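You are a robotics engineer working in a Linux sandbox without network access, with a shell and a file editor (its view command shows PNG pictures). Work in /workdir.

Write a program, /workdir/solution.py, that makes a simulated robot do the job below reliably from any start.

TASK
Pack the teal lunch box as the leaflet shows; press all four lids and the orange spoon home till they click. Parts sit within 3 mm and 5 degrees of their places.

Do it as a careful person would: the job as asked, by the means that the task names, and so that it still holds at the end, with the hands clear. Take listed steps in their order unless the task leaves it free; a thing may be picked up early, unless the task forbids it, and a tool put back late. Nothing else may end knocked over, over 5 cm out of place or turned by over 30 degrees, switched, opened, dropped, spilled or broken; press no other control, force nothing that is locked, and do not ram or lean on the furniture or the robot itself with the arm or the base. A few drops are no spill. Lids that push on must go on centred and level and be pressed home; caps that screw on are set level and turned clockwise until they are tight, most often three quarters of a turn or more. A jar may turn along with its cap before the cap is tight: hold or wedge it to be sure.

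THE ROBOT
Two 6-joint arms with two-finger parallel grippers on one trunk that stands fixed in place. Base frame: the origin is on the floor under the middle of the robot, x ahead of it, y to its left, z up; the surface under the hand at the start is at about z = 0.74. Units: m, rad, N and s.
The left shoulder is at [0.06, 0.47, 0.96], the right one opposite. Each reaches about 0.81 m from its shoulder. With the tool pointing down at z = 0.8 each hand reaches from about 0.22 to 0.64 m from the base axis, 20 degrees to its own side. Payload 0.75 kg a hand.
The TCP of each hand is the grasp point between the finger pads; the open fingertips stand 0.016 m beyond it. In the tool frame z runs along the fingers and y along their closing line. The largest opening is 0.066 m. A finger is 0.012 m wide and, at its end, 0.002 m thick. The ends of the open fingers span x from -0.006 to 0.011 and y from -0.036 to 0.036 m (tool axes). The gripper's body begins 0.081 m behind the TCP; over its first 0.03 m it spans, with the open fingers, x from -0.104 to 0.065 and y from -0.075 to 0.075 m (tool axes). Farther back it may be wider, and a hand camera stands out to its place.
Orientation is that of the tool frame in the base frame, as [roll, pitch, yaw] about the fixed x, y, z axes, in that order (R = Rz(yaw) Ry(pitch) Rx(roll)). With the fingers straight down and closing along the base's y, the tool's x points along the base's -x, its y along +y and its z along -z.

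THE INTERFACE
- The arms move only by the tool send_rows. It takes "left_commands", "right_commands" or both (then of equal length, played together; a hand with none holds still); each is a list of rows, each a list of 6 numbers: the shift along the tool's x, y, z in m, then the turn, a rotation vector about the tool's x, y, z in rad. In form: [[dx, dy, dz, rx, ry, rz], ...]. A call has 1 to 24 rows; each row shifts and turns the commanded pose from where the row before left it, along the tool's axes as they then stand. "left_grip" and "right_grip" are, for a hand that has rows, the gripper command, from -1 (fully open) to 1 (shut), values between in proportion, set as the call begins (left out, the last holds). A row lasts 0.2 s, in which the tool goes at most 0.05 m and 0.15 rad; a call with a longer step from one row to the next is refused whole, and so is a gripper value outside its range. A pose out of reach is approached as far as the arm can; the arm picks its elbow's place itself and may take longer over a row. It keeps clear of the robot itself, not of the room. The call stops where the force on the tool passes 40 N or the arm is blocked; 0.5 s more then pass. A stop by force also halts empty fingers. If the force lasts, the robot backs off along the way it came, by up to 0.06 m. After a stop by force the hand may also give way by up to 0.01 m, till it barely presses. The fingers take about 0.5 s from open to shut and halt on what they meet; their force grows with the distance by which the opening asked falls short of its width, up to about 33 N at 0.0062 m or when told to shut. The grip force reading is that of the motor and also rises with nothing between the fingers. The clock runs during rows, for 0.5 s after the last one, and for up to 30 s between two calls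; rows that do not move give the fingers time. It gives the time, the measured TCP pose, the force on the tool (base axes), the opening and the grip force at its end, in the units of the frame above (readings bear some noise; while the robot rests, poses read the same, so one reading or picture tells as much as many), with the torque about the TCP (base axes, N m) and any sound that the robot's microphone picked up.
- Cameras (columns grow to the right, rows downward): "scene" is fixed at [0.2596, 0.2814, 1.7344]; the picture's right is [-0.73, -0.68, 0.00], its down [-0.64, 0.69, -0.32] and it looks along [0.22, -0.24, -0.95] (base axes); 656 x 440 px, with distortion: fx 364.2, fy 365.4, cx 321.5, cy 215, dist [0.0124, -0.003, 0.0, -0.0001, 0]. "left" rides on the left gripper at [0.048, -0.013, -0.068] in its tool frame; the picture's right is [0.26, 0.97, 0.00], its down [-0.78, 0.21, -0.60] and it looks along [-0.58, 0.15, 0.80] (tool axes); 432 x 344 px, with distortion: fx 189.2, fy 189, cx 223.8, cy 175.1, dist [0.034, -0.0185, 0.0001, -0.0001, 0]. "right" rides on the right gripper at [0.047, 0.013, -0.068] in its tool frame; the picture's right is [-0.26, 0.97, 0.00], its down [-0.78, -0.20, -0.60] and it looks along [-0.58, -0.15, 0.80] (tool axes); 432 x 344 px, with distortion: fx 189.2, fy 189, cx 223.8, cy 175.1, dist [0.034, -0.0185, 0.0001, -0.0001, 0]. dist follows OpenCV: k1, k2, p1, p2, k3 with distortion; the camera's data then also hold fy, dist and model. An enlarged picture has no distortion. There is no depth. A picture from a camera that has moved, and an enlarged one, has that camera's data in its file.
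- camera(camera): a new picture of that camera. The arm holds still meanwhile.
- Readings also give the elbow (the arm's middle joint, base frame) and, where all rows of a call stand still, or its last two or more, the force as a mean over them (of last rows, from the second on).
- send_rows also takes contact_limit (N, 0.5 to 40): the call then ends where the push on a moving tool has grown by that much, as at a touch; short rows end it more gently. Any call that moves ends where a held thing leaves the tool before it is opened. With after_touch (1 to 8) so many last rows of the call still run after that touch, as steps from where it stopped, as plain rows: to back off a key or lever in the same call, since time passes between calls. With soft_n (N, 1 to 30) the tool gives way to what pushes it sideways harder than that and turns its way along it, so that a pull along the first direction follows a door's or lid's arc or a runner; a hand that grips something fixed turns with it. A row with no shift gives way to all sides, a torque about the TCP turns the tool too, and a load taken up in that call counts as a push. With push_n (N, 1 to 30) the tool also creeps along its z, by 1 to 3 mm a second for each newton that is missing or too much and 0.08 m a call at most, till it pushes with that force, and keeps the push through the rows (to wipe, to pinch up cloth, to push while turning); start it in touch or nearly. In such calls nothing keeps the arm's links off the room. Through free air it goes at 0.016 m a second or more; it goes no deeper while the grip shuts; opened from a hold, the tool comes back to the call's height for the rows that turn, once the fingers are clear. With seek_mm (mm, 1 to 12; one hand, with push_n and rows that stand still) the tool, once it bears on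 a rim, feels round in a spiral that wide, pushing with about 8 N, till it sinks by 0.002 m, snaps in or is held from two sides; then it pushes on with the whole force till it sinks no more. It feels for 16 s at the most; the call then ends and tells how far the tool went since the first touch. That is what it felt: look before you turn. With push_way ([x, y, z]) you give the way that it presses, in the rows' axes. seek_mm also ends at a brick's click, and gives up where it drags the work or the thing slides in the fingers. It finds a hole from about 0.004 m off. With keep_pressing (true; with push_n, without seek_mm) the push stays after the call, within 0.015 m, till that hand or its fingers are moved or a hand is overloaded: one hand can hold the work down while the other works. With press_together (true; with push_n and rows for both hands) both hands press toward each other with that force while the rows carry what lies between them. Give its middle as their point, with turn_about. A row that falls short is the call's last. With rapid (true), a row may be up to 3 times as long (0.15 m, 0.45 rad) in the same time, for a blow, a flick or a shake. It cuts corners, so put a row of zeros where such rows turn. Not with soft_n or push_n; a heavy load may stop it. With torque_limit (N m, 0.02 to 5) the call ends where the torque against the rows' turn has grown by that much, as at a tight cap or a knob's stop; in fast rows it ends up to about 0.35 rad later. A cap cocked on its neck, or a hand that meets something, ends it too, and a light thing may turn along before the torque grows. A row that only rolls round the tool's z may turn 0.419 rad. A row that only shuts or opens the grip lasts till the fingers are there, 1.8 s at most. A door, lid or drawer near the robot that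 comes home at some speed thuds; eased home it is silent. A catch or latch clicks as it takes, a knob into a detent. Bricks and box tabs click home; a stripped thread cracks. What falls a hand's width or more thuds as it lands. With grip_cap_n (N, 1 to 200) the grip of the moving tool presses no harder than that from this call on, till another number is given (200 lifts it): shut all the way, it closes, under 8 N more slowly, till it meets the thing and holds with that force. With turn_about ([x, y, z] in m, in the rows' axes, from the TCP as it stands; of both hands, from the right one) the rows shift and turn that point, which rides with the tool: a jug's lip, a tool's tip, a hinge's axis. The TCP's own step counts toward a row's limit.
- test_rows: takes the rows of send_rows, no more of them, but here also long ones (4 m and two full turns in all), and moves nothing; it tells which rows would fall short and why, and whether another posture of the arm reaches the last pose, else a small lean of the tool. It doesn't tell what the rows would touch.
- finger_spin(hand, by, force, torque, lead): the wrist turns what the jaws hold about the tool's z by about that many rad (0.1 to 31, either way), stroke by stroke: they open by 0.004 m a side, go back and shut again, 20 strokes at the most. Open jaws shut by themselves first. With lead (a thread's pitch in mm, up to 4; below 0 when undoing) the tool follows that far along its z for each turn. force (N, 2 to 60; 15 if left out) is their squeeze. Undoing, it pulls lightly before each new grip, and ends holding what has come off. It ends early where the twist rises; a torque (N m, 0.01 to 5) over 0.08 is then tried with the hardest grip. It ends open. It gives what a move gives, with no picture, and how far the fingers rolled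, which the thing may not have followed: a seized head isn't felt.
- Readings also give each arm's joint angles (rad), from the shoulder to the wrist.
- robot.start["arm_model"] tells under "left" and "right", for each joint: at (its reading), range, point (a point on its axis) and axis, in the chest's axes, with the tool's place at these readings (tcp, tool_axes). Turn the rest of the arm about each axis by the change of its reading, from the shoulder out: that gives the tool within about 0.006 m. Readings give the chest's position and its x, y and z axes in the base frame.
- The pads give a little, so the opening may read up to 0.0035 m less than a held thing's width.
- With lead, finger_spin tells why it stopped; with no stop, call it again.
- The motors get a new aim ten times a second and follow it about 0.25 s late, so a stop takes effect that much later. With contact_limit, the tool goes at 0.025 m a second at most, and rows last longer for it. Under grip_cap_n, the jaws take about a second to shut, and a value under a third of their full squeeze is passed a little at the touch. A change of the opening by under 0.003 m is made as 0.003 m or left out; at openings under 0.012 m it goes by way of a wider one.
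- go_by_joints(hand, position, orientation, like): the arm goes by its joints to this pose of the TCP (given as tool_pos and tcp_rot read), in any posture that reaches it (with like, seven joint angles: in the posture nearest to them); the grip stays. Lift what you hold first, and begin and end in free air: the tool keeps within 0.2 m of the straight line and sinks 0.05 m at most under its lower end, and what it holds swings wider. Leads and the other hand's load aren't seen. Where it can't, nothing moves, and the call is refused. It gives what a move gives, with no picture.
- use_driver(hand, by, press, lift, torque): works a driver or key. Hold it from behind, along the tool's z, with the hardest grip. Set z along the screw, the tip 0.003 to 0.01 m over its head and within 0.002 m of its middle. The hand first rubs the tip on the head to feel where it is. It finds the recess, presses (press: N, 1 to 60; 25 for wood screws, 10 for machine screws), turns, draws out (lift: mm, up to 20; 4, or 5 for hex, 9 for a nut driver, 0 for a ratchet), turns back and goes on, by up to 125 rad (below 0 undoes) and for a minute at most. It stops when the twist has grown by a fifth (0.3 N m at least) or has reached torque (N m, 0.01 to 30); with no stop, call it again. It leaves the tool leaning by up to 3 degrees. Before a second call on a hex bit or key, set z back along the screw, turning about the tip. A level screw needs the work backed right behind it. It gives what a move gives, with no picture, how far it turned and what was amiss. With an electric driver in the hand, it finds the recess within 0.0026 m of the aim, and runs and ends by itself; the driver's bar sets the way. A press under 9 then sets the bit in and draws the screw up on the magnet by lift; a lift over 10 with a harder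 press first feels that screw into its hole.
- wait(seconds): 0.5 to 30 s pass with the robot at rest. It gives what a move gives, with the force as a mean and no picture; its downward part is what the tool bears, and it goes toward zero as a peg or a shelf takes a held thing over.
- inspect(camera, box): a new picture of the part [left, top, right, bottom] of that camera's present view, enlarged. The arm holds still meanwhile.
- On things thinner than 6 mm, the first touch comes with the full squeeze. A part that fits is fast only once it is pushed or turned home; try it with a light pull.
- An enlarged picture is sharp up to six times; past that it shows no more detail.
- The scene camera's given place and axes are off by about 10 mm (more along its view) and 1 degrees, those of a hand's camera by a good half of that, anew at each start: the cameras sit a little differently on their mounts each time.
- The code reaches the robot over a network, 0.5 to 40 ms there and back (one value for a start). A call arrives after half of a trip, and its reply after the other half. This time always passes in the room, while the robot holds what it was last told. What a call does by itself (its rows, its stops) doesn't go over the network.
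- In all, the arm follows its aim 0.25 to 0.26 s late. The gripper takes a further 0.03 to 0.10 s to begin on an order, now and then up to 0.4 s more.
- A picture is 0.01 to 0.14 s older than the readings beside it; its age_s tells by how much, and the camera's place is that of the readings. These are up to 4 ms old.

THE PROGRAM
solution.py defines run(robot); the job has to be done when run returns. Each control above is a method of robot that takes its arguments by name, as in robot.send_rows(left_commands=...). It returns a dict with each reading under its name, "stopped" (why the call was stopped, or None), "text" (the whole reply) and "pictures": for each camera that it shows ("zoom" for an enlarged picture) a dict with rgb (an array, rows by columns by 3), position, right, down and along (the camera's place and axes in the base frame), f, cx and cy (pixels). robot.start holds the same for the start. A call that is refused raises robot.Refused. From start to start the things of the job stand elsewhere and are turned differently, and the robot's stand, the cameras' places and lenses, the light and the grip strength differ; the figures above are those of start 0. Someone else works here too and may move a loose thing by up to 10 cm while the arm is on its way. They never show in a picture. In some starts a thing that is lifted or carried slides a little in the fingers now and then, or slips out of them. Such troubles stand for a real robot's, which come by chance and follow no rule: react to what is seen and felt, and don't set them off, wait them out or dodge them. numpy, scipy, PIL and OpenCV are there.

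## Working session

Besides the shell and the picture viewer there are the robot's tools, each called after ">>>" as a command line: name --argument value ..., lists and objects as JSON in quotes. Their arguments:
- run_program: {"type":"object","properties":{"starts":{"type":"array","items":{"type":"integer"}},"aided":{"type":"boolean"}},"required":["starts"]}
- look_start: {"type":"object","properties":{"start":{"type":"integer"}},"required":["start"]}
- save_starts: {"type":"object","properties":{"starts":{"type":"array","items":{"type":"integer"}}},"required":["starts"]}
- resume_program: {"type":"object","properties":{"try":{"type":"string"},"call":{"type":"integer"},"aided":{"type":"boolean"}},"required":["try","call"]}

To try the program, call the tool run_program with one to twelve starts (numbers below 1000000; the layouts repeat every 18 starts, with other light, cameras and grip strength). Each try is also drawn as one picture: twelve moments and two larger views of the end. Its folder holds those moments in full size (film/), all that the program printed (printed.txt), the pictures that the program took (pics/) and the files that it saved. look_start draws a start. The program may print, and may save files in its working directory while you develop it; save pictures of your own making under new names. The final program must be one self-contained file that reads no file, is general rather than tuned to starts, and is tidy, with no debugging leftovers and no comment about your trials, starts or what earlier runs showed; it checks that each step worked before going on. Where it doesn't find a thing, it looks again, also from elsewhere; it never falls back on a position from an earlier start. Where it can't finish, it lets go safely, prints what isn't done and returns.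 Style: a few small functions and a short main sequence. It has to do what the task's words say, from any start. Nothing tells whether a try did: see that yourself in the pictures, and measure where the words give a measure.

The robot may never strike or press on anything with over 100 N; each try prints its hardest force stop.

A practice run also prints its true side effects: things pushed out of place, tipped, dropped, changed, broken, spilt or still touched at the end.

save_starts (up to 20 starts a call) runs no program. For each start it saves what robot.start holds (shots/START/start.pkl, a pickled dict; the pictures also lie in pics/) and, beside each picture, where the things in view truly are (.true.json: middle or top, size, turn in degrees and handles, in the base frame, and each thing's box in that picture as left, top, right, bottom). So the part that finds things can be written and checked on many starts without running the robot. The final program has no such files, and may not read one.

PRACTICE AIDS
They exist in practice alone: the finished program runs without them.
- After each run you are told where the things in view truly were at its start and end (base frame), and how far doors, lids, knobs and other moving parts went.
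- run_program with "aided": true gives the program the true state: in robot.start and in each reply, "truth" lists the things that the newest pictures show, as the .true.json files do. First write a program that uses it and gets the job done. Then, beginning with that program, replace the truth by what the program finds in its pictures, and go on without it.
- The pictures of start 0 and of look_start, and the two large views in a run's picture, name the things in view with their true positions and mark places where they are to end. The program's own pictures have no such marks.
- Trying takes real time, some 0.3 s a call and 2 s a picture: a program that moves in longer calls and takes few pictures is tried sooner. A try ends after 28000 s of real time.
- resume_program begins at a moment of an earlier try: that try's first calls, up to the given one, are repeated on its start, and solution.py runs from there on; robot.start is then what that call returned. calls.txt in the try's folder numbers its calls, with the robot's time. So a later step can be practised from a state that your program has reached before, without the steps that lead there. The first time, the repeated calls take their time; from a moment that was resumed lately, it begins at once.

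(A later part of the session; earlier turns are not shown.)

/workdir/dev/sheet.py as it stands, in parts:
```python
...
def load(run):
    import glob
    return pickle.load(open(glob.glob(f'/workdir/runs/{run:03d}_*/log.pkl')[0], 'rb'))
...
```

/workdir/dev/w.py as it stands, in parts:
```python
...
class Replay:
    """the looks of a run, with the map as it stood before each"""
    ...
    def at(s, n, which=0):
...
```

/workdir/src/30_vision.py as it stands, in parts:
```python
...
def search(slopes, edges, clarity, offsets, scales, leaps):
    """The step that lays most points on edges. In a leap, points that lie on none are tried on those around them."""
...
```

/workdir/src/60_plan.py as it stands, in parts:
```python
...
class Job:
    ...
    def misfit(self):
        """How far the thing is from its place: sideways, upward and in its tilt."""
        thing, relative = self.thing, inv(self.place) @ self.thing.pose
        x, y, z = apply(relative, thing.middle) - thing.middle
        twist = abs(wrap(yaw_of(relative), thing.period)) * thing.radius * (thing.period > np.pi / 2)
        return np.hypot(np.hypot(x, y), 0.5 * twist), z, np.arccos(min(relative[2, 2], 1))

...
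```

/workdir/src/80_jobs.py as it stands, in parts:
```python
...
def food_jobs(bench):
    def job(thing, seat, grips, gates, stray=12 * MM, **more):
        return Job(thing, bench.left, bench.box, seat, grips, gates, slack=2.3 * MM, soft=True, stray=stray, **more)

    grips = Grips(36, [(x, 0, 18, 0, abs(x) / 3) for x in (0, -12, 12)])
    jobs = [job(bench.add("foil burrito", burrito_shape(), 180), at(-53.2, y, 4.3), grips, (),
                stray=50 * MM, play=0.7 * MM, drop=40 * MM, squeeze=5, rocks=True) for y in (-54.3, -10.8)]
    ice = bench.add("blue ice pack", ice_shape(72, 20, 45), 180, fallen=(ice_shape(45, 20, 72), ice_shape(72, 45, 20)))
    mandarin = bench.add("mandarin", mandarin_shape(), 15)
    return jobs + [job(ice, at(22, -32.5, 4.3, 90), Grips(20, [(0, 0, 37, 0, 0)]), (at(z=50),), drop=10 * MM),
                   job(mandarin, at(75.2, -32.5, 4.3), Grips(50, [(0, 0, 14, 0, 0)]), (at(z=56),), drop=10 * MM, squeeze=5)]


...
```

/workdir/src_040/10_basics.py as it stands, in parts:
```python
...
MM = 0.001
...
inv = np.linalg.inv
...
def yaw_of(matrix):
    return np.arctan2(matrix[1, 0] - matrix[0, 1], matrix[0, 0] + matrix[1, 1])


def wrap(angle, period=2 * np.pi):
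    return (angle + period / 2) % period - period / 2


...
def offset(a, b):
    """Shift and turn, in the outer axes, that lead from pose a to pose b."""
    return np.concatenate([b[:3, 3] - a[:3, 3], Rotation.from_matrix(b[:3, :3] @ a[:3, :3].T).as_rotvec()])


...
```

```bash
cd /workdir; for d in runs/042_start*; do echo "== $d"; grep -E "FAULT (drop|off)|END (foil|blue|mand)|choose_push ->|GIVEUP" $d/log.txt | sed -E 's/^\[([0-9]+) [0-9]+ [0-9]+\]/\1/; s/ +/ /g; s/cpu.*//; s/array//g; s/tilt \[[^]]*\]//; s/foil burrito/bur/; s/blue ice pack/ice/' | sed -E 's/([0-9]\.[0-9])[0-9]+/\1/g' | cut -c1-150 | head -24; done | head -150
```

```text
== runs/042_start148
384 FAULT drop [-0.7 -0.4] -1.2
414 END bur [ 3.0 -0. 0. ] true [-51.2 -55.7 -7. ] yaw -1  map-true [0.7 0. 0.4]
414 choose_push -> (([-2.7, 0.0, 0. ]), '[ -3.6 -56.4 35.8] [-0. 0. 89.1]', ([ -6.3, -56.3, 35.8])) 
439 END bur [1.9 0. 0. ] done true [-52.6 -55.9 -7. ] yaw -1  map-true [0.7 0.2 0.4 ]
453 FAULT drop [-2.8 -1.9] 1.3
471 END bur [1.6 0. 0. ] done true [-53.8 -12.3 -7. ] yaw 1  map-true [-0.2 0.2 0.4 ]
1009 FAULT offset [ 4.3 -0.1] 0.0
1060 GIVEUP the ice could not be packed
1102 FAULT offset [ 3.2 -2.8] 0.0
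1148 END mandarin [4.4 0. 0. ] true [ 78.2 -36.4 -7. ] yaw -64  map-true [0.0 0.8 0.9 ]
1148 choose_push -> (([-3.0, 3.1, 0. ]), '[ 98.5 -56.4 25.3] [-12. -12. 44.2]', ([ 95.4, -53.2, 25.3])) 
1174 END mandarin [0.3 0. 0. ] done true [ 76.3 -33.9 -7. ] yaw -66  map-true [-0.8 1.4 0.9 ]
== runs/042_start149
231 FAULT offset [1.0 6.6] -2.9
262 END bur [6.3 0. 0. ] true [-52. -49. -7.] yaw -3  map-true [-0.1 0.8 0.4 ]
262 choose_push -> (([-0.2, -6.2, 0. ]), '[-51.1 -25.4 22.5 ] [-0. 0. -2.6]', ([-51.4, -32.1, 22.5 ])) 
285 END bur [4.8 0. 0. ] true [-53. -49. -7.] yaw -2  map-true [ 0.5 -0.5 0.4 ]
285 choose_push -> (([-0.1, -4.7, 0. ]), '[-51.7 -26.8 22.5 ] [-0. 0. -1.7]', ([-51.9 , -32.1, 22.5 ])) 
308 END bur [5.6 0. 0. ] true [-53. -49. -7.] yaw -2  map-true [0.2 0.2 0.4 ]
308 choose_push -> (([-0.1, -5.5, 0. ]), '[-52.1 -26.0 22.5 ] [-0. 0. -1.5]', ([-52.3, -32.1, 22.5 ])) 
331 END bur [3.9 0. 0. ] true [-54. -50. -7.] yaw -2  map-true [ 1.0 -0.4 0.4 ]
331 choose_push -> (([-0.0, -3.9 , 0. ]), '[-52.4 -27.7 22.5 ] [-0. 0. -1.2]', ([-52.5, -31.8, 22.5 ])) 
365 END bur [3.6 0. 0. ] true [-54. -51. -7.] yaw -1  map-true [0.9 0.3 0.4]
373 END bur [4.0 0. 0. ] true [-54. -51. -7.] yaw -1  map-true [0.5 0.6 0.4 ]
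373 choose_push -> (([-0.0, -3.9, 0. ]), '[-52.9 -27.6 22.5 ] [-0. 0. -1.2]', ([-53.0, -32.3, 22.5 ])) 
396 END bur [3.2 0. 0. ] true [-54. -51. -7.] yaw -1  map-true [ 0.4 -0.0 0.4 ]
396 choose_push -> (([-0.0, -3.2, 0. ]), '[-53.2 -28.3 22.5 ] [-0. 0. -0.6]', ([-53.3, -32.1 , 22.5 ])) 
421 END bur [2.8 0. 0. ] true [-55. -52. -7.] yaw -1  map-true [1.4 0.5 0.4 ]
421 choose_push -> (([-0.0, -2.8, 0. ]), '[-53.4 -28.7 22.5 ] [-0. 0. -0.2]', ([-53.4, -32.1 , 22.5 ])) 
444 END bur [2.2 0. 0. ] done true [-55. -52. -7.] yaw 0  map-true [ 1.3 -0.0 0.4 ]
481 FAULT drop [ 1.5 -2.8] -2.0
524 END bur [3.9 0. 0. ] true [-50. -14. -7.] yaw -2  map-true [0.2 1.3 0.4 ]
524 choose_push -> (([-3.4, -0.0, 0. ]), '[ -3.8 -12.5 35.8] [-0. 0. 90.1]', ([ -7.2, -12.5, 35.8])) 
546 END bur [ 2.6 -0. 0. ] done true [-52. -14. -7.] yaw -2  map-true [0.5 1.3 0.4 ]
985 FAULT offset [ 3.9 -0.0] 0.0
1049 GIVEUP the ice could not be packed
1091 FAULT offset [ 4.7 -2.6] 0.0
== runs/042_start150
293 FAULT offset [-2.5 6.3 ] -0.0
315 END bur [6.7 0. 0. ] true [-55.8 -47.0 -7. ] yaw -0  map-true [ 0.8 -0.7 0.4 ]
315 choose_push -> (([ 0.0, -6.5, 0. ]), '[-55.2 -25.1 22.5 ] [-0. 0. 0.6]', ([-55.2, -32.1, 22.5 ])) 
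343 END bur [6.7 0. 0. ] true [-55.8 -47.0 -7. ] yaw -0  map-true [ 0.8 -0.7 0.4 ]
343 choose_push -> (([ 0.0, -6.4, 0. ]), '[-55.0 -25.1 22.6] [-0. 0. 0.2]', ([-55.0, -32.3, 22.6])) 
370 END bur [5.7 0. 0. ] true [-55.8 -48.0 -7. ] yaw -0  map-true [ 0.9 -0.8 0.4 ]
370 choose_push -> (([ 0.0, -5.4, 0. ]), '[-55. -26.1 22.6] [-0. 0. 0.1]', ([-54.9, -32.3, 22.6])) 
393 END bur [5.8 0. 0. ] true [-56.8 -49.0 -7. ] yaw 1  map-true [1.3 0.1 0.4 ]
393 choose_push -> (([ 0.0, -5.4, 0. ]), '[-55.7 -26.1 22.5 ] [-0. 0. 0.6]', ([-55.6, -32.1, 22.5 ])) 
416 END bur [4.7 0. 0. ] true [-56.8 -50.0 -7. ] yaw 1  map-true [ 1.3 -0.2 0.4 ]
424 END bur [4.9 0. 0. ] true [-56.8 -50.0 -7. ] yaw 1  map-true [ 1.0 -0.1 0.4 ]
424 choose_push -> (([ 0.0, -4.1, 0. ]), '[-56.2 -27.4 22.5 ] [-0. 0. 1.0]', ([-56.1, -32.4 , 22.5 ])) 
449 END bur [4.7 0. 0. ] true [-56.8 -50.0 -7. ] yaw 1  map-true [ 1.1 -0.3 0.4 ]
449 choose_push -> (([ 0.0, -4.0, 0. ]), '[-56.2 -27.6 22.5 ] [-0. 0. 1.1]', ([-56.1, -32.1, 22.5 ])) 
472 END bur [5.6 0. 0. ] true [-56.8 -49.0 -7. ] yaw 1  map-true [ 1.1 -0.2 0.4 ]
472 choose_push -> (([ 0.1, -5.1, 0. ]), '[-56.1 -26.5 22.5 ] [-0. 0. 1.2]', ([-56.0, -32.1, 22.5 ])) 
495 END bur [4.2 0. 0. ] true [-56.9 -51.0 -7. ] yaw 2  map-true [ 0.9 -0.2 0.4 ]
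495 choose_push -> (([ 0.0, -3.1, 0. ]), '[-56.5 -28.5 22.5 ] [-0. 0. 1.4]', ([-56.4, -32.4, 22.5 ])) 
521 END bur [3.9 0. 0. ] true [-57.9 -52. -7. ] yaw 2  map-true [1.6 0.0 0.4 ]
529 END bur [4.5 0. 0. ] true [-57.9 -52. -7. ] yaw 2  map-true [0.9 0.0 0.4 ]
529 choose_push -> (([3.7 , 0.1, 0. ]), '[-102.8 -53.3 37.1] [-12. 12. 91.8]', ([-99.1, -53.2, 37.1])) 
554 END bur [4.0 0. 0. ] true [-54.7 -50.1 -7. ] yaw 2  map-true [ 1.0 -0.2 0.4 ]
554 choose_push -> (([ 0.1, -3.9, 0. ]), '[-54.4 -27.6 22.5 ] [-0. 0. 1.7]', ([-54.3, -32.3, 22.5 ])) 
577 END bur [3.3 0. 0. ] true [-54.8 -51.1 -7. ] yaw 2  map-true [1.1 0.0 0.4 ]
== runs/042_start151
207 FAULT offset [-1.8 5.1 ] 1.7
260 END bur [1.4 0. 0. ] done true [-54.0 -55.5 -7. ] yaw -1  map-true [-0.2 0.4 0.4 ]
273 FAULT drop [-1.4 0.8] 0.1
292 END bur [2.4 0. 0. ] true [-51.9 -8.5 -7. ] yaw 0  map-true [-0.0 -0.1 0.4 ]
292 choose_push -> (([-0.0, -2.1, 0. ]), '[-51.9 3.0 38.6] [-24. 0. 179.8]', ([-51.9, 0.9 , 38.6])) 
311 END bur [2.1 0. 0. ] done true [-51.1 -8.7 -7. ] yaw 0  map-true [-1.0 -2.3 0.4 ]
788 GIVEUP the ice could not be packed
799 FAULT offset [-2.8 4.2] 0.0
842 END mandarin [ 5.1 -0. 0. ] true [ 73.3 -28.8 -7. ] yaw -99  map-true [-0.7 0.8 0.9 ]
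842 choose_push -> (([ 2.5, -4.4, 0. ]), '[59.1 -4.6 24.5 ] [ -0. -0. -150.]', ([61.7, -9.1 , 24.5 ])) 
869 END mandarin [ 1.8 -0. 0. ] done true [ 76.2 -30.1 -7. ] yaw -101  map-true [-1.2 -0.5 0.9 ]
== runs/042_start152
310 FAULT offset [-2.7 5. ] -1.0
342 END bur [6.1 0. 0. ] true [-56.5 -48.1 -7. ] yaw -2  map-true [ 0.6 -0.6 0.4 ]
342 choose_push -> (([-0.1, -5.4, 0. ]), '[-55.3 -26.1 22.5 ] [-0. 0. -1.3]', ([-55.4, -32.2, 22.5 ])) 
367 END bur [ 6.8 -0. 0. ] true [-56.5 -48.1 -7. ] yaw -2  map-true [0.4 0.0 0.4 ]
367 choose_push -> (([-0.1, -6.1, 0. ]), '[-55.6 -25.3 22.5 ] [-0. 0. -1.2]', ([-55.7, -31.7, 22.5 ])) 
395 END bur [ 6.7 -0. 0. ] true [-56.5 -48.1 -7. ] yaw -2  map-true [ 0.2 -0.1 0.4 ]
395 choose_push -> (([-0.1, -5.9, 0. ]), '[-55.8 -25.6 22.5 ] [-0. 0. -1.1]', ([-55.9, -31.7, 22.5 ])) 
419 END bur [ 5.9 -0. 0. ] true [-56.5 -49.1 -7. ] yaw -2  map-true [ 0.1 -0.1 0.4 ]
419 choose_push -> (([-0.1, -4.8, 0. ]), '[-55.8 -26.6 22.5 ] [-0. 0. -1.4]', ([-55.9, -32.2, 22.5 ])) 
442 END bur [5.7 0. 0. ] true [-56.5 -49.1 -7. ] yaw -2  map-true [ 0.1 -0.4 0.4 ]
450 END bur [5.7 0. 0. ] true [-56.5 -49.1 -7. ] yaw -2  map-true [ 0.1 -0.4 0.4 ]
450 choose_push -> (([-0.1, -4.5, 0. ]), '[-55.8 -26.9 22.5 ] [-0. 0. -1.6]', ([-55.9, -32.2, 22.5 ])) 
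473 END bur [ 5.6 -0. 0. ] true [-56.6 -50.1 -7. ] yaw -2  map-true [0.1 0.4 0.4 ]
473 choose_push -> (([-0.1, -4.4, 0. ]), '[-55.8 -27.0 22.5 ] [-0. 0. -1.5]', ([-55.9, -32.2, 22.5 ])) 
496 END bur [5.5 0. 0. ] true [-56.6 -50.1 -7. ] yaw -2  map-true [0.0 0.2 0.4 ]
496 choose_push -> (([-0.1, -4.2, 0. ]), '[-55.9 -27.2 22.5 ] [-0. 0. -1.6]', ([-56.0, -31.7, 22.5 ])) 
526 END bur [5.5 0. 0. ] true [-56.6 -50.1 -7. ] yaw -2  map-true [-0.0 0.1 0.4 ]
526 choose_push -> (([-0.1, -4.1, 0. ]), '[-56.0 -27.3 22.5 ] [-0. 0. -1.6]', ([-56.2 , -32.0, 22.5 ])) 
556 END bur [ 5.3 -0. 0. ] true [-57.7 -51.1 -7. ] yaw -1  map-true [0.3 0.0 0.4 ]
564 END bur [ 5.3 -0. 0. ] true [-57.7 -51.1 -7. ] yaw -1  map-true [0.2 0.0 0.4 ]
564 choose_push -> (([ 4.3, -0.0, 0. ]), '[-103.3 -50.2 37.1] [-12. 12. 88.9]', ([-99.0, -50.3, 37.1])) 
581 END bur [5.5 0. 0. ] true [-57.6 -50.1 -7. ] yaw -1  map-true [ 0.7 -0.0 0.4 ]
581 choose_push -> (([-0.0, -4.1 , 0. ]), '[-56.4 -27.4 22.5 ] [-0. 0. -0.9]', ([-56.5, -32.0, 22.5 ])) 
604 END bur [4.7 0. 0. ] true [-58.7 -52.0 -7. ] yaw -1  map-true [1.4 0.0 0.4 ]
== runs/042_start153
255 FAULT offset [-1.7 6.1] 2.3
277 END bur [7.1 0. 0. ] true [-53.7 -47.8 -7. ] yaw 2  map-true [-1.0 0.4 0.4 ]
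277 choose_push -> (([ 0.2, -6.9, 0. ]), '[-55.7 -24.7 22.5 ] [-0. 0. 2.3]', ([-55.4, -32.1, 22.5 ])) 
300 END bur [7.3 0. 0. ] true [-54.7 -47.9 -7. ] yaw 3  map-true [0.0 0.7 0.4 ]
300 choose_push -> (([ 0.3, -7.1, 0. ]), '[-55.8 -24.5 22.6] [-0. 0. 2.7]', ([-55.4, -32.2, 22.6])) 
323 END bur [6.1 0. 0. ] true [-54.7 -48.9 -7. ] yaw 3  map-true [0.0 0.4 0.4 ]
323 choose_push -> (([ 0.2, -5.9, 0. ]), '[-55.7 -25.7 22.6] [-0. 0. 2.7]', ([-55.4, -32.2 , 22.6])) 
348 END bur [5.6 0. 0. ] true [-55.6 -50. -7. ] yaw 3  map-true [0.0 0.6 0.4 ]
348 choose_push -> (([ 0.2, -5.0, 0. ]), '[-56.7 -26.7 22.6] [-0. 0. 3.0]', ([-56.4, -32.5, 22.6])) 
371 END bur [6.1 0. 0. ] true [-56.7 -49.0 -7. ] yaw 3  map-true [ 0.3 -0.1 0.4 ]
379 END bur [6.4 0. 0. ] true [-56.7 -49.0 -7. ] yaw 3  map-true [0.2 0.0 0.4 ]
379 choose_push -> (([ 0.3, -5.4, 0. ]), '[-57.8 -26.3 22.6] [-0. 0. 3.4]', ([-57.4, -32.3, 22.6])) 
407 END bur [5.2 0. 0. ] true [-56.5 -51.0 -7. ] yaw 3  map-true [0.1 0.6 0.4 ]
407 choose_push -> (([ 0.3, -5.8, 0. ]), '[-26. -26. 22.5] [-0. 0. 3.2]', ([-25.6, -32.5, 22.5 ])) 
434 END bur [5.0 0. 0. ] true [-57.5 -51.1 -7. ] yaw 3  map-true [ 0.6 -0.0 0.4 ]
434 choose_push -> (([3.6, 0.1, 0. ]), '[-102.8 -53.3 36.1] [-0. 12. 92.6]', ([-99.1, -53.2, 36.1])) 
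451 END bur [5.2 0. 0. ] true [-57.4 -50.0 -7. ] yaw 3  map-true [ 0.7 -0.4 0.4 ]
451 choose_push -> (([ 0.1, -3.9, 0. ]), '[-57.7 -27.8 22.6] [-0. 0. 2.6]', ([-57.5, -32.2, 22.6])) 
474 END bur [4.6 0. 0. ] true [-57.4 -51.0 -7. ] yaw 3  map-true [ 0.8 -0.2 0.4 ]
474 choose_push -> (([3.3 , 0.1, 0. ]), '[-102.4 -53.4 36.1] [-0. 12. 92.7]', ([-99.1, -53.3, 36.1])) 
491 END bur [5.1 0. 0. ] true [-57.2 -51.0 -7. ] yaw 3  map-true [0.4 0.1 0.4 ]
491 choose_push -> (([ 0.1, -3.6, 0. ]), '[-57.8 -28.1 22.5 ] [-0. 0. 2.7]', ([-57.6, -32.5, 22.5 ])) 
516 END bur [4.6 0. 0. ] true [-57.2 -52.0 -7. ] yaw 3  map-true [0.3 0.4 0.4 ]
516 choose_push -> (([3.5, 0.1, 0. ]), '[-102.6 -53.8 37.1] [-12. 12. 92.7]', ([-99.1, -53.6, 37.1])) 
== runs/042_start154
207 FAULT offset [1.6 5.6] 0.1
235 END bur [6.9 0. 0. ] true [-51.3 -47.6 -7. ] yaw -0  map-true [ 0.2 -0.0 0.4 ]
235 choose_push -> (([ 0.0, -6.6, 0. ]), '[-51.1 -23.9 24.4] [ -24. 0. -179.7]', ([-51.0, -31.3, 24.4])) 
269 END bur [6.6 0. 0. ] true [-51.3 -47.6 -7. ] yaw -0  map-true [ 0.3 -0.4 0.4]
269 choose_push -> (([ 0.0, -6.2, 0. ]), '[-51.1 -24.3 24.4] [ -24. 0. -179.7]', ([-51.0, -31.3, 24.4])) 
293 END bur [ 5.8 -0. 0. ] true [-51.2 -48.6 -7. ] yaw -0  map-true [ 0.2 -0.2 0.4 ]
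293 choose_push -> (([ 0.0, -5.4, 0. ]), '[-51.0 -26.1 24.4] [ -24. 0. -179.8]', ([-51. , -31.6 , 24.4])) 
325 END bur [5.4 0. 0. ] true [-52.1 -48.7 -7. ] yaw -0  map-true [ 1.2 -0.5 0.4 ]
325 choose_push -> (([ 0.0, -4.9, 0. ]), '[-51.0 -26.6 24.4] [ -24. 0. -179.8]', ([-51.0, -31.5, 24.4])) 
363 END bur [4.9 0. 0. ] true [-52.1 -48.7 -7. ] yaw -0  map-true [ 1.0 -1.0 0.4 ]
371 END bur [5.2 0. 0. ] true [-52.1 -48.7 -7. ] yaw -0  map-true [ 1.0 -0.7 0.4 ]
371 choose_push -> (([ 0. , -4.8, 0. ]), '[-51.1 -25.7 24.4] [ -24. 0. -179.9]', ([-51.1, -31.3, 24.4])) 
398 END bur [4.7 0. 0. ] true [-52.1 -48.7 -7. ] yaw -0  map-true [ 1.0 -1.3 0.4 ]
398 choose_push -> (([-0.0, -4.2, 0. ]), '[-51.1 -26.3 24.4] [-24. 0. 179.8]', ([-51.1, -31.3, 24.4])) 
429 END bur [ 4.4 -0. 0. ] true [-52.1 -48.7 -7. ] yaw -0  map-true [ 0.9 -1.5 0.4 ]
429 choose_push -> (([-0.0, -4. , 0. ]), '[-51.0 -26.6 24.4] [-24. 0. 179.6]', ([-51.1, -31.3, 24.4])) 
455 END bur [4.8 0. 0. ] true [-52.0 -49.7 -7. ] yaw -0  map-true [ 0.8 -0.1 0.4 ]
455 choose_push -> (([-0.0, -4.4, 0. ]), '[-51.1 -26.1 24.4] [-24. 0. 179.7]', ([-51.1, -31.3, 24.4])) 
489 END bur [5.9 0. 0. ] true [-51.2 -48.6 -7. ] yaw -0  map-true [-0.0 -0.1 0.4 ]
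497 END bur [6.0 0. 0. ] true [-51.2 -48.6 -7. ] yaw -0  map-true [-0.0 0.0 0.4 ]
497 choose_push -> (([-0.0, -5.7, 0. ]), '[-51.1 -24.8 24.4] [-24. 0. 179.8]', ([-51.2 , -31.3, 24.4])) 
527 END bur [5.7 0. 0. ] true [-51.2 -48.6 -7. ] yaw -1  map-true [-0.0 -0.2 0.4 ]
527 choose_push -> (([-0.0, -5.4 , 0. ]), '[-51.1 -25.2 24.4] [-24. 0. 179.7]', ([-51.1, -31.3, 24.4])) 
565 END bur [3.9 0. 0. ] true [-51.0 -49.6 -7. ] yaw -1  map-true [-0.1 -1.2 0.4 ]
```

```bash
cd /workdir; ls dev; ./lg 042_start159 84 215 -q | cut -c1-200; grep -n "END" runs/042_start159/log.txt | head -3 | cut -c1-200
```

```text
a1.py
a2.py
best.pkl
bur.py
cams5.pkl
cams5b.pkl
cams5c.pkl
cams8.pkl
data
drops.py
e1.py
e10.py
e11.py
e12.py
e13.py
e14.py
e15.py
e16.py
e16b.py
e17.py
e2.py
e20.py
e21.py
e22.py
e23.py
e24.py
e3.py
e4.py
e5.py
e6.py
e7.py
e8.py
e9.py
e_mishap.py
ed.py
explib.py
fingersets.pkl
g1.py
g10.py
g2.py
g3.py
g4.py
g5.py
g6.py
g7.py
g8.py
g9.py
geo.py
k.py
leaf.py
mand.py
none.py
old_arm.py
old_basics.py
old_colour.py
old_vision.py
ortho.py
rec.py
rows6.pkl
rs.py
sheet.py
slips.py
smoke.py
soft.py
spoon.py
t1.py
t10.py
t11.py
t12.py
t13.py
t14.py
t15.py
t16.py
t2.py
t3.py
t5.py
t6.py
t7.py
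t8.py
t9.py
t_lead.py
traycheck.py
v.py
w.py
91 lower True [-0.5 0.1 0.5 0.1 0.2 -0.4]
92 wriggle [0.9 2.6 2.1 -0.2 0.3 -0.4]
98 lower True [-1.4 -0.6 1.9 -0.5 0.4 0.2]
107 END long divider [4.3 0 0] done true [0.1 7.1 -2] yaw -2 tilt [0] map-true [0.2 -0.5 0.4]
107 choose_stand -> (array([402.7, 8.9]), 173, None) cpu 0.8
107 fetch short divider
107 choose_grip -> ('[0 0 31.9] [-24 0 0]', '[-24 0 0]') cpu 0.2
118 lower True [-1 -0.7 -0.4 0.1 -0.2 0.1]
133 lower True [0.3 -0.9 -1.6 -0.3 0.2 -0.2]
134 wriggle [4.1 2.6 10.1 -0.2 -0.3 -0.3]
135 lower False [4.1 2.9 47.1 -0.1 -0.4 -0.1]
137 TROUBLE short divider: the short divider did not go down on to its seat
168 lower True [-0.6 -0.5 -1.1 -0.1 0.3 -0.3]
169 wriggle [2.7 2.5 9.8 -0.1 0.7 -0.3]
170 lower False [3.2 3.1 46.1 0.2 0.4 -0.3]
172 TROUBLE short divider: the short divider did not go down on to its seat
190 lower True [0.7 -1.6 -0.3 -0.3 0 -0.1]
191 wriggle [2.9 2 9.8 -0.2 0.3 -0.1]
192 lower False [3.3 3.5 46.2 0.2 0.3 -0.2]
194 TROUBLE short divider: the short divider did not go down on to its seat
196 put_back short divider
97:[107 171 225] END long divider [4.3 0.  0. ] done true [ 0.14  7.07 -2.  ] yaw -2 tilt [0] map-true [ 0.22 -0.47  0.4 ]
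929:[949 1584 2684] END foil burrito [4.96 0.   0.  ]  true [-52.72 -48.81  -7.  ] yaw 179 tilt [2, 2] map-true [-0.35 -0.53  0.4 ]
948:[977 1634 2759] END foil burrito [4.47 0.   0.  ]  true [-52.72 -48.81  -7.  ] yaw 179 tilt [2, 2] map-true [-0.36 -1.02  0.4 ]
```

```bash
cd /workdir; ./lg 042_start155 210 266 | cut -c1-220; ./lg 042_start149 480 505 | cut -c1-220
```

```text
210 lower True [1 -0.2 0.1 -0.2 -0.1 0.1]
211 grip l 0 -> 35 3.7
212 FAULT drop [-1.4 0.9] -1
212 choose_seat -> (0, np.float64(35.4)) cpu 0
216 look l [2.6 -2.1 -0.1 -0.1 -0.8 0.9] r [0 0.2 -0.3 0 0.1 0] tealunbox:.75/244 foibur:.60/107
216  in box [-54 -53.2 86.7 0.6 -0.2 -0.4] tilt [2, 1] map-true [-1.2 0.2 0.8]
219 TROUBLE foil burrito: slipped (made)
227 look l [0.2 -0.1 0.6 0.1 0.1 0.1] r [-0.3 0 -0.2 0 -0.1 0] tealunbox:.75/270 foibur:.73/69 foibur:.55/10
230 look l [1 0.4 0 0.4 -0.5 0.1] tealunbox:.82/121 foibur:.72/43
230 END foil burrito [0.7 0 0] done true [-53 -55.6 -7] yaw -1 tilt [2, 2] map-true [-0.4 0.8 0.4]
230 choose_stand -> (array([330.9, -4.4]), -84, None) cpu 0.4
230 fetch foil burrito
230 choose_grip -> ('[0 0 18] [0 0 0]', '.] [0 0 0]') cpu 0.1
234 look l [-0.9 -0.9 0.1 0.2 0.1 0.5] tealunbox:.87/35 foibur:.85/56
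237 look l [-0.6 0.2 -0.1 -0.1 -0.2 -0.1] tealunbox:.60/12 foibur:.86/66
240 lower True [0.1 0.7 0.6 -0.1 -0.6 -0.5]
241 grip l 0 -> 35 3.2
242 FAULT drop [-2.1 -2.1] -1
242 choose_seat -> (0, np.float64(24.9)) cpu 0
246 look l [0 1.4 -0.6 -0.1 -0.1 -0.1] r [-0.1 0.2 0.1 0.1 -0.1 0] tealunbox:.78/245 foibur:.74/55 foibur:.61/108
246  in box [-58.3 -17.4 85.8 -0.3 -0.4 -0.6] tilt [2, 2] map-true [-0.7 0.7 -0.1]
249 TROUBLE foil burrito: slipped (made)
254 take_stock
257 look l [0 -0.9 -1.2 0.1 0 0] tealunbox:.74/152 foibur:.44/25
258 look s [0.1 0 -0.5 0 0 0] tealunbox:.96/149 foibur:.60/50
259 look s [0 0.1 -1.6 0 0 0] tealunbox:.94/58
260 look s [-0.1 -0.1 2.4 0 0 0] tealunbox:.89/40 foibur:.56/24
260 find_again foil burrito
264 look l [4.3 -0.1 3.3 0.6 -0.8 1.3] tealunbox:.80/70 foibur:.63/28
264 seek -> True cpu 0.5
264 choose_stand -> (array([331.1, -5.3]), -85, None) cpu 0.4
264 fetch foil burrito
264 TROUBLE foil burrito: no grip reaches both the thing and its place
266 take_stock
480 grip l 0 -> 35 3.1
481 FAULT drop [1.6 -2.8] -2.1
481 choose_seat -> (0, np.float64(25.1)) cpu 0
485 look l [-0.1 -0.1 -0.3 -0.2 -0.3 0.1] r [0 -0.5 0.1 0 0 -0.1] tealunbox:.79/248 foibur:.57/65 foibur:.62/105
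485  in box [-53.5 -19.6 83.6 -0.6 -0.3 -1.8] tilt [1, 2] map-true [-0.6 0.6 -0.3]
488 TROUBLE foil burrito: slipped (made)
493 take_stock
496 look l [-0.6 -1.1 -0.9 -0.1 0 -0.1] tealunbox:.82/159 foibur:.47/25
497 look s [0 0.2 -3.5 0 -0.1 0] tealunbox:.98/162 foibur:.58/58
498 look s [0 0 0.6 0 0 0] tealunbox:.95/81 foibur:.67/47
499 look s [-0.1 0 2.3 0 0 0] tealunbox:.91/43
499 find_again foil burrito
503 look l [3.1 -6.5 -0.6 0.1 0.7 0.6] tealunbox:.91/87 foibur:.64/29
503 seek -> True cpu 0.5
503 choose_stand -> (array([368.4, 12.9]), -91, None) cpu 0.4
503 fetch foil burrito
503 TROUBLE foil burrito: no grip reaches both the thing and its place
505 take_stock
```

```bash
cd /workdir; cat dev/rs.py | head -50; cat dev/w.py | head -70; ls runs/042_start155 | grep -E "v02[56]"; grep -h "END long" runs/03[789]_*/log.txt runs/04[12]_*/log.txt | sed -E 's/.*divider \[ *([0-9.]+).*true \[ *(\S+) +(\S+).*yaw (\S+).*/\1 \3 \4/' | sort -n | awk '{printf "%s/%s/%s ", $1,$2,$3}'; echo; grep -h "END short" runs/03[789]_*/log.txt runs/04[12]_*/log.txt | sed -E 's/.*divider \[ *([0-9.]+).*true \[ *(\S+) +(\S+).*yaw (\S+).*/\1 \2 \4/' | sort -n | tail -25 | awk '{printf "%s/%s/%s ", $1,$2,$3}'
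```

```text
class Replay:
    """the looks of a run, with the map as it stood before each"""
    def __init__(s, run):
        s.L = pickle.load(open(f'/workdir/runs/{run}/log.pkl', 'rb')); s.S = pickle.load(open(f'/workdir/runs/{run}/states.pkl', 'rb'))
    def at(s, n, which=0):
        e = [x for x in s.S if x[0] == n][which]; st = e[-1]
        class F: start = s.L[0][2]
        b = Bench(F); jobs = list_jobs(b)
        for nm in st['names'][len(b.kit):]:
            if nm == 'surroundings': b.add(nm, surroundings_shape(*((228, 1) if b.kit[-1].name == 'board' else (268, -1))))
            else: b.add(nm, tray_shape(*((228, 'wood') if nm == 'board' else (268, 'dark'))), 180)
        fr = b.kit + [f for h in (*b.hands, b.overhead) for f in (h.tool, h.camera)]; b.overhead.doubt = st.get('over', 1); b.trays = [t for t in b.kit if t.name in ('board', 'tray')]
        for h, d in zip(b.hands, st['hands']):
            h.__dict__.update(d); h.load = b.kit[d['load']] if d['load'] is not None else None; h.read = h.forward(h.q); h.forearm.local = d.get('arm', h.forearm.local)
            for f, w in zip(h.fingers, (1, -1)): f.local = pose((0, w * h.width / 2, 0))
        for f, (l, p, fo) in zip(fr, st['frames']): f.local, f.parent, f.found = l, fr[p] if p is not None else None, fo
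        P = {}
        for side in e[2]:
            h = getattr(b, side.replace('scene', 'overhead')); r = [x[2] for x in s.L[:n] if x[0] == 'inspect' and x[1]['camera'] == side][-1]; P[h] = Picture(r['pictures']['zoom'], h.camera)
        class T: truth = ([x[2]['truth'] for x in s.L[:n] if x[2].get('truth')] or [[]])[-1]; log = []; time = 0
        focus = b.kit[e[3]] if len(e) > 5 and e[3] is not None else None
        return b, jobs, P, focus, {b.kit[k]: v for k, v in e[-2].items()}
def resumed(R, run, n):
    """the bench of an earlier run at its look n, on the live robot"""
    Q = Replay(run); b, jobs, P, focus, loose = Q.at(n); b.robot.robot = R; R.log += [('pad', {}, {}, None)] * (n - len(R.log)); R.log[0] = Q.L[0]
    for e in Q.L[n - 3:n]: R.see(e[2])
    b.adjust(P, focus, loose); del Q
    return b, jobs
# offline helpers on top of the real sources
import sys, glob, pickle, time, json, os
sys.path.insert(0, '/workdir/dev')
from sheet import load, pic, mosaic, sheet
for f in sorted(glob.glob('/workdir/src/*.py')): exec(compile(open(f).read(), f, 'exec'))
exec(open('/workdir/dev/rec.py').read().replace("open('log.txt', 'w')", "sys.stdout").replace('def run(', 'def run_('))
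def given(p): return pose(p['position'], Rotation.from_matrix(np.array([p['right'], p['down'], p['along']]).T).as_matrix())
draw = overlay
def ms(M): return ' '.join(f'{short(b.name)}:{m.share:.2f}/{m.count}' for b, m in M.items() if m.count)
def eul(m): return f'{apply(m, TIP) / MM} {Rotation.from_matrix(m[:3, :3] @ about_y(np.pi)).as_euler("yxz") / DEG}'
def true_bench(s):
    """a bench with the map filled from the truth of a saved start"""
    class F: start = pickle.load(open(f'/workdir/shots/{s}/start.pkl', 'rb'))
    tr = json.load(open(glob.glob(f'/workdir/shots/{s}/pics/*scene.true.json')[0])); tr = tr if isinstance(tr, list) else tr.get('things', tr)
    b = Bench(F); jobs = list_jobs(b); tr = list(tr)
    for t in b.kit[:]:
        x = next(x for x in tr if x['name'] == t.name); tr.remove(x)
        t.local = flat(*x['centre'][:2], TABLE + .004 * (t is not b.box), x['yaw'] * DEG); t.found = True
    tray = b.add('tray', tray_shape(268, 'dark'), 180); tray.local = jobs[0].thing.local @ at(0, -83, -4)
    board = b.add('board', tray_shape(228, 'wood'), 180)
    pots = np.mean([j.thing.pose[:3, 3] for j in jobs[3:6]], 0); P = sorted((j.thing.pose[:2, 3] for j in jobs[3:6]), key=lambda p: p[1]); y = np.arctan2(*(P[2] - P[0])[::-1]) + np.pi
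    board.local = flat(*pots[:2], TABLE, y) @ at(0, -133)
    for t, w, i in ((tray, 268, -1), (board, 228, 1)):
        t.found = True; u = b.add('surroundings', surroundings_shape(w, i)); u.parent, u.found = t, True
    b.trays = [board, tray]
    return b, jobs
class Replay:
    """the looks of a run, with the map as it stood before each"""
    def __init__(s, run):
        s.L = pickle.load(open(f'/workdir/runs/{run}/log.pkl', 'rb')); s.S = pickle.load(open(f'/workdir/runs/{run}/states.pkl', 'rb'))
    def at(s, n, which=0):
        global TAP
        e = [x for x in s.S if x[0] == n][which]; st = e[-1]
        class F: start = s.L[0][2]
        b = Bench(F); jobs = list_jobs(b)
        for nm in st['names'][len(b.kit):]:
            if nm == 'surroundings': b.add(nm, surroundings_shape(*((228, 1) if b.kit[-1].name == 'board' else (268, -1))))
            else: b.add(nm, tray_shape(*((228, 'wood') if nm == 'board' else (268, 'dark'))), 180)
        fr = b.kit + [f for h in (*b.hands, b.overhead) for f in (h.tool, h.camera)]; b.overhead.doubt = st.get('over', 1); b.trays = [t for t in b.kit if t.name in ('board', 'tray')]
        for h, d in zip(b.hands, st['hands']):
            h.__dict__.update(d); h.load = b.kit[d['load']] if d['load'] is not None else None; h.read = h.forward(h.q); h.forearm.local = d.get('arm', h.forearm.local)
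            for f, w in zip(h.fingers, (1, -1)): f.local = pose((0, w * h.width / 2, 0))
        for f, (l, p, fo) in zip(fr, st['frames']): f.local, f.parent, f.found = l, fr[p] if p is not None else None, fo
        P = {}
        for side in e[2]:
            h = getattr(b, side.replace('scene', 'overhead')); r = [x[2] for x in s.L[:n] if x[0] == 'inspect' and x[1]['camera'] == side][-1]; P[h] = Picture(r['pictures']['zoom'], h.camera)
        class T: truth = ([x[2]['truth'] for x in s.L[:n] if x[2].get('truth')] or [[]])[-1]; log = []; time = 0
        TAP = T
        focus = b.kit[e[3]] if len(e) > 5 and e[3] is not None else None
        return b, jobs, P, focus, {b.kit[k]: v for k, v in e[-2].items()}
def views(b, P, k=2): return [overlay(p, b.things() + h.fingers, b.scene(), k) for h, p in P.items()]
def save(ims, cols=2):
    w = min(864, 1728 // cols); ims = [cv2.resize(i, (w, w * 688 // 864), interpolation=cv2.INTER_AREA) for i in ims]
    while len(ims) % cols: ims.append(ims[0] * 0)
    cv2.imwrite('/workdir/pics/a.png', np.vstack([np.hstack(ims[i:i + cols]) for i in range(0, len(ims), cols)])[..., ::-1])
def track(run, lo, hi, side, spot=TIP, frame=None):
    """the read pose after each call, against the first, in the box's axes"""
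    R = Replay(run); n = max(x[0] for x in R.S if x[0] <= lo); b = R.at(n, -1)[0]; h = getattr(b, side); A = b.box.pose[:3, :3]; first = None
    if h.load is not None and spot is TIP: spot = apply(h.load.local, h.load.middle)
    for i in range(lo - 1, hi):
        nm, kw, r, _ = R.L[i]
        if side + '_tool_pos' not in r: continue
        Arm.note(h, r); m = h.read @ pose(spot)
        if first is None: first = m; q0 = h.q
        o = offset(first, m); print(i + 1, nm[:4], len(kw.get(side + '_commands', [])), o[:3] @ A / MM, o[3:] @ A / DEG, 'dq', np.round((h.q - q0) * 1000).astype(int), 'F', np.array(r[side + '_force']) @ A, round(r[side + '_grip_width'] / MM, 1), r.get('heard') or '')
def follow(run, lo, hi, side, name, near=None):
    """the true pose of a thing in the box after each call, beside the read fingertips"""
    L = pickle.load(open(f'/workdir/runs/{run}/log.pkl', 'rb')); first = None; box = None
    for i in range(hi):
        nm, kw, r, _ = L[i]; T = r.get('truth') or []
v0257l.jpg
v0258s.jpg
v0259s.jpg
v0260s.jpg
v0264l.jpg
v0269l.jpg
0.23/10.2/0 0.23/10.96/0 0.39/11./-0 0.45/10.05/-0 0.45/10.05/0 0.48/10.99/-0 0.52/10.14/0 0.56/11.05/0 0.77/10.05/-0 0.82/10.05/0 0.88/11.05/0 0.98/11.05/0 1.1/11.05/0 1.2/10.41/-0 1.26/10.14/0 1.33/10.2/0 1.47/10.2/0 1.5/10.97/0 1.51/11.04/-0 1.52/10.05/0 1.54/11.03/0 1.63/10.05/0 1.69/10.03/0 1.69/11./-0 1.71/11.04/1 1.78/10./-0 1.79/11.03/-0 1.84/10.43/-0 1.85/10./-0 1.97/11.04/0 2.04/10.2/0 2.2/9.99/0 2.25/10.05/0 2.29/10.97/0 2.37/10./-0 2.37/11.04/-0 2.4/10.99/0 2.62/10.99/0 2.72/11.04/0 3.02/10.05/0 3.16/10.03/0 3.35/10.12/0 3.44/10.18/0 3.49/11./0 3.52/11./0 3.66/10.98/0 3.75/9.98/-0 4.3/7.07/-2 
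1.19/36.86/-90 1.19/38./-91 1.22/5.6/-91 1.23/5.82/-91 1.24/7.17/-90 1.34/37.13/-90 1.36/39.37/-91 1.4/37.23/-90 1.41/37.32/-90 1.42/37.85/-90 1.46/38.61/-90 1.49/38.16/-90 1.51/5.86/-90 1.53/36.75/-90 1.57/5.61/-91 1.66/5.91/-91 1.7/38.14/-90 1.74/37.38/-90 1.77/37.45/-91 1.93/6.82/-90 1.95/38.38/-91 2.09/6.86/-90 2.42/5.88/-91 3.38/37.81/90 3.85/37.93/-90 
```

```bash
cd /workdir; ./p <<'EOF'
import glob, re, numpy as np
rows=[]
for f in sorted(glob.glob('runs/03[789]_*/log.txt')+glob.glob('runs/04[12]_*/log.txt')):
    last=None
    for l in open(f):
        m=re.search(r'in box \[(.*?)\]',l)
        if m: last=np.array(m.group(1).split(),float)
        if 'END' in l and 'divider' in l and last is not None:
            long='long' in l
            x,y,z,rx,ry,rz=last
            from scipy.spatial.transform import Rotation as Ro
            M=Ro.from_rotvec(np.radians([rx,ry,rz])).as_matrix(); c=np.array([x,y,z])+M@[0,0,23]
            yaw=np.degrees(np.arctan2(M[1,0],M[0,0]))
            if long: lat=c[1]-12.5; tw=np.radians((yaw+90)%180-90)*110.6; al=c[0]
            else: lat=min(c[0]-6,c[0]-38,key=abs); tw=np.radians((yaw)%180-90)*43; al=c[1]+32.5
            rows.append((long,abs(lat)+abs(tw),lat,tw,al,f.split('/')[1]))
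for L in (1,0):
    r=sorted([x for x in rows if x[0]==L],key=lambda x:-x[1]); print(len(r))
    for x in r[:7]: print(np.round(x[1:5],1),x[5])
    print('max along', np.sort(np.abs([x[4] for x in r]))[-5:].round(1))
EOF
./p <<'EOF'
from w import *
import builtins
for d in sorted(glob.glob('/workdir/runs/039_*/log.pkl'))+sorted(glob.glob('/workdir/runs/042_*/log.pkl')):
    S=pickle.load(open(d.replace('log.pkl','states.pkl'),'rb')); out=[]
    for k,(seat,r) in zip((2,3,4),((at(0,12.5,4.3),110.6),(at(6,-32.5,4.3,90),43),(at(38,-32.5,4.3,90),43))):
        e=[x for x in S if x[-1]['frames'][k][1]==0]
        e=[x for x in e if k not in x[-2]]
        if e:
            m=inv(seat)@e[0][-1]['frames'][k][0]; out.append(f'{abs(m[1,3])/MM+abs(wrap(yaw_of(m),np.pi))*r:.1f}/{m[0,3]/MM:.1f}')
    builtins.print(d.split('/')[-2][-3:],*out,end=' | ')
EOF
```

```text
48
[ 5.9 -3.8 -2.1  0.4] 042_start159
[ 3.2  2.1 -1.1 -0.7] 039_start142
[ 2.7  1.4 -1.3 -1.8] 038_start134
[ 2.5  1.3 -1.3 -0.7] 042_start150
[ 2.3  1.1 -1.3  1.5] 039_start147
[ 2.2  1.2 -0.9 -1.5] 042_start157
[ 2.1  0.7 -1.4 -1.8] 042_start152
max along [1.8 2.2 2.6 2.6 3.1]
94
[ 2.1 -2.  -0.1 -0.9] 037_start98
[ 1.9 -1.7 -0.1 -1.5] 039_start138
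[1.8 1.  0.8 0.4] 037_start93
[1.8 1.1 0.7 1.4] 038_start129
[ 1.6 -1.   0.5  0.1] 042_start149
[ 1.5  1.3 -0.3  0.6] 038_start128
[ 1.4  1.3 -0.1  1.7] 039_start141
max along [1.5 1.7 1.7 2.1 3.4]
136 0.7/-0.6 0.2/0.3 0.2/0.6 | 137 1.0/-1.3 0.8/0.7 1.1/-0.6 | 138 1.9/-1.3 2.3/-1.5 0.5/0.1 | 139 2.3/-1.1 0.6/0.0 1.4/-0.9 | 140 0.9/-0.5 0.4/0.3 0.5/3.4 | 141 0.5/0.0 0.8/0.3 0.7/-0.0 | 142 3.4/-0.6 0.6/-0.8 1.1/1.6 | 143 1.2/-1.2 0.8/0.0 0.6/-0.3 | 144 1.2/-1.7 0.8/-0.5 1.3/-0.7 | 145 0.5/-3.0 1.1/-0.0 0.3/-1.1 | 146 0.6/-2.3 0.5/-0.2 0.6/-0.5 | 147 1.3/1.8 0.8/1.9 1.2/0.9 | 148 2.0/0.4 0.6/0.9 0.7/0.7 | 149 0.9/-3.5 1.0/-0.3 0.7/-1.1 | 150 0.2/-2.4 0.7/-0.2 0.6/1.7 | 151 0.5/-1.1 0.9/-0.4 0.7/-0.4 | 152 0.9/-3.6 1.3/-0.5 1.5/1.6 | 153 0.8/-3.7 0.8/0.2 0.8/-0.1 | 154 0.6/-0.2 0.3/0.3 0.6/0.8 | 155 0.3/-1.0 0.7/-0.1 0.8/0.7 | 156 1.4/-1.7 0.4/0.7 0.6/-0.3 | 157 1.4/-1.1 1.4/-0.9 1.3/-0.0 | 158 0.5/0.3 0.7/0.5 1.2/-0.1 | 159 7.4/0.4 161.1/44.5 | 
```

View /workdir/runs/042_start155/v0269l.jpg

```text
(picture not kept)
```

```bash
cd /workdir; ./p <<'EOF'
from w import *
for run, ns in (('042_start155', (269, 281, 293)), ('042_start149', (508, 524))):
    R = Replay(run)
    for n in ns:
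        n = min(x[0] for x in R.S if x[0] >= n)
        b, jobs, P, f, l = R.at(n, 0); j = jobs[10]
        print(run, n, j.thing.found, j.thing.parent and j.thing.parent.name, offset(np.eye(4), inv(b.box.pose) @ j.thing.pose) / U, np.array(j.misfit()) / U[[0, 0, 3]])
EOF
./lg 042_start149 560 680 -q | cut -c1-200 | head -50; ./lg 042_start157 700 722 | cut -c1-200
```

```text
042_start155 269 False board [-142.93   -0.64    0.      0.      0.     85.1 ] [98.48 -4.3   0.  ]
042_start155 281 False board [-142.52   11.24    0.      0.      0.     85.16] [100.05  -4.3    0.  ]
042_start155 293 False board [-140.98   28.95    0.      0.      0.     85.72] [104.17  -4.3    0.  ]
042_start149 508 False board [-122.04   32.22    0.      0.      0.     90.78] [91.03 -4.3   0.  ]
042_start149 524 True teal lunch box [ -50.08  -12.66    4.3    -0.     -0.   -179.3 ] [ 3.65 -0.    0.  ]
561 TROUBLE blue ice pack: slipped (made)
563 take_stock
569 find_again blue ice pack
576 turn_over blue ice pack
576 choose_turn blue ice pack
576 choose_turn -> (2, array([0, 20]), 29) cpu 1
576 fetch blue ice pack
576 choose_grip -> ('[15 0 8] [0 0 180]', '[0 0 180]') cpu 0.1
587 lower True [0.3 -0.1 -0.2 0.1 -1 -0.2]
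589 put_back blue ice pack
605 lower False [4.1 -2 8.9 0 -0.5 -0.1]
607 set_down blue ice pack
608 put_back blue ice pack
623 lower False [2.9 -1.4 8.8 -0.2 -0.8 -0.3]
633 lower True [-0.4 -1.3 -0.3 -0.2 0.4 -0.2]
636 TROUBLE blue ice pack: the blue ice pack did not go down on to its seat
638 take_stock
644 find_again blue ice pack
651 turn_over blue ice pack
651 choose_turn blue ice pack
651 choose_turn -> (2, array([0, 60]), -60) cpu 0.8
651 fetch blue ice pack
651 choose_grip -> ('[-22 0 12.8] [-35 0 0]', '[-35 0 0]') cpu 0.1
663 lower True [-0.6 0 0.2 -0.7 -0.3 0.8]
665 put_back blue ice pack
665 set_down blue ice pack
666 put_back blue ice pack
672 lower True [1 -1 1.1 0.6 0.1 0.2]
675 TROUBLE blue ice pack: its place can't be reached as it is held
677 take_stock
700 FAULT tip ice
703 TROUBLE blue ice pack: slipped (made)
705 take_stock
709 look l [1 -1.6 -1.3 0.5 0.4 0.1] tealunbox:.78/149
710 look s [0.1 0.2 -0.5 0 0 0] tealunbox:.96/129
711 look s [0 0 -0.8 0 0 0] tealunbox:.92/49
712 look s [-0.1 0 2.1 0 0 0] tealunbox:.93/55
712 find_again blue ice pack
716 look l [-6 4.8 4.1 -0.3 -0.6 0.2] tealunbox:.64/16
716 seek -> True cpu 1.1
719 look l [-0.2 -2.1 2.4 0.3 -0.7 0] tealunbox:.78/19
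719 turn_over blue ice pack
719 choose_turn blue ice pack
719 choose_turn -> (2, array([0, 20]), -62) cpu 0.8
719 fetch blue ice pack
719 TROUBLE blue ice pack: no grip reaches both the thing and its place
721 take_stock
```

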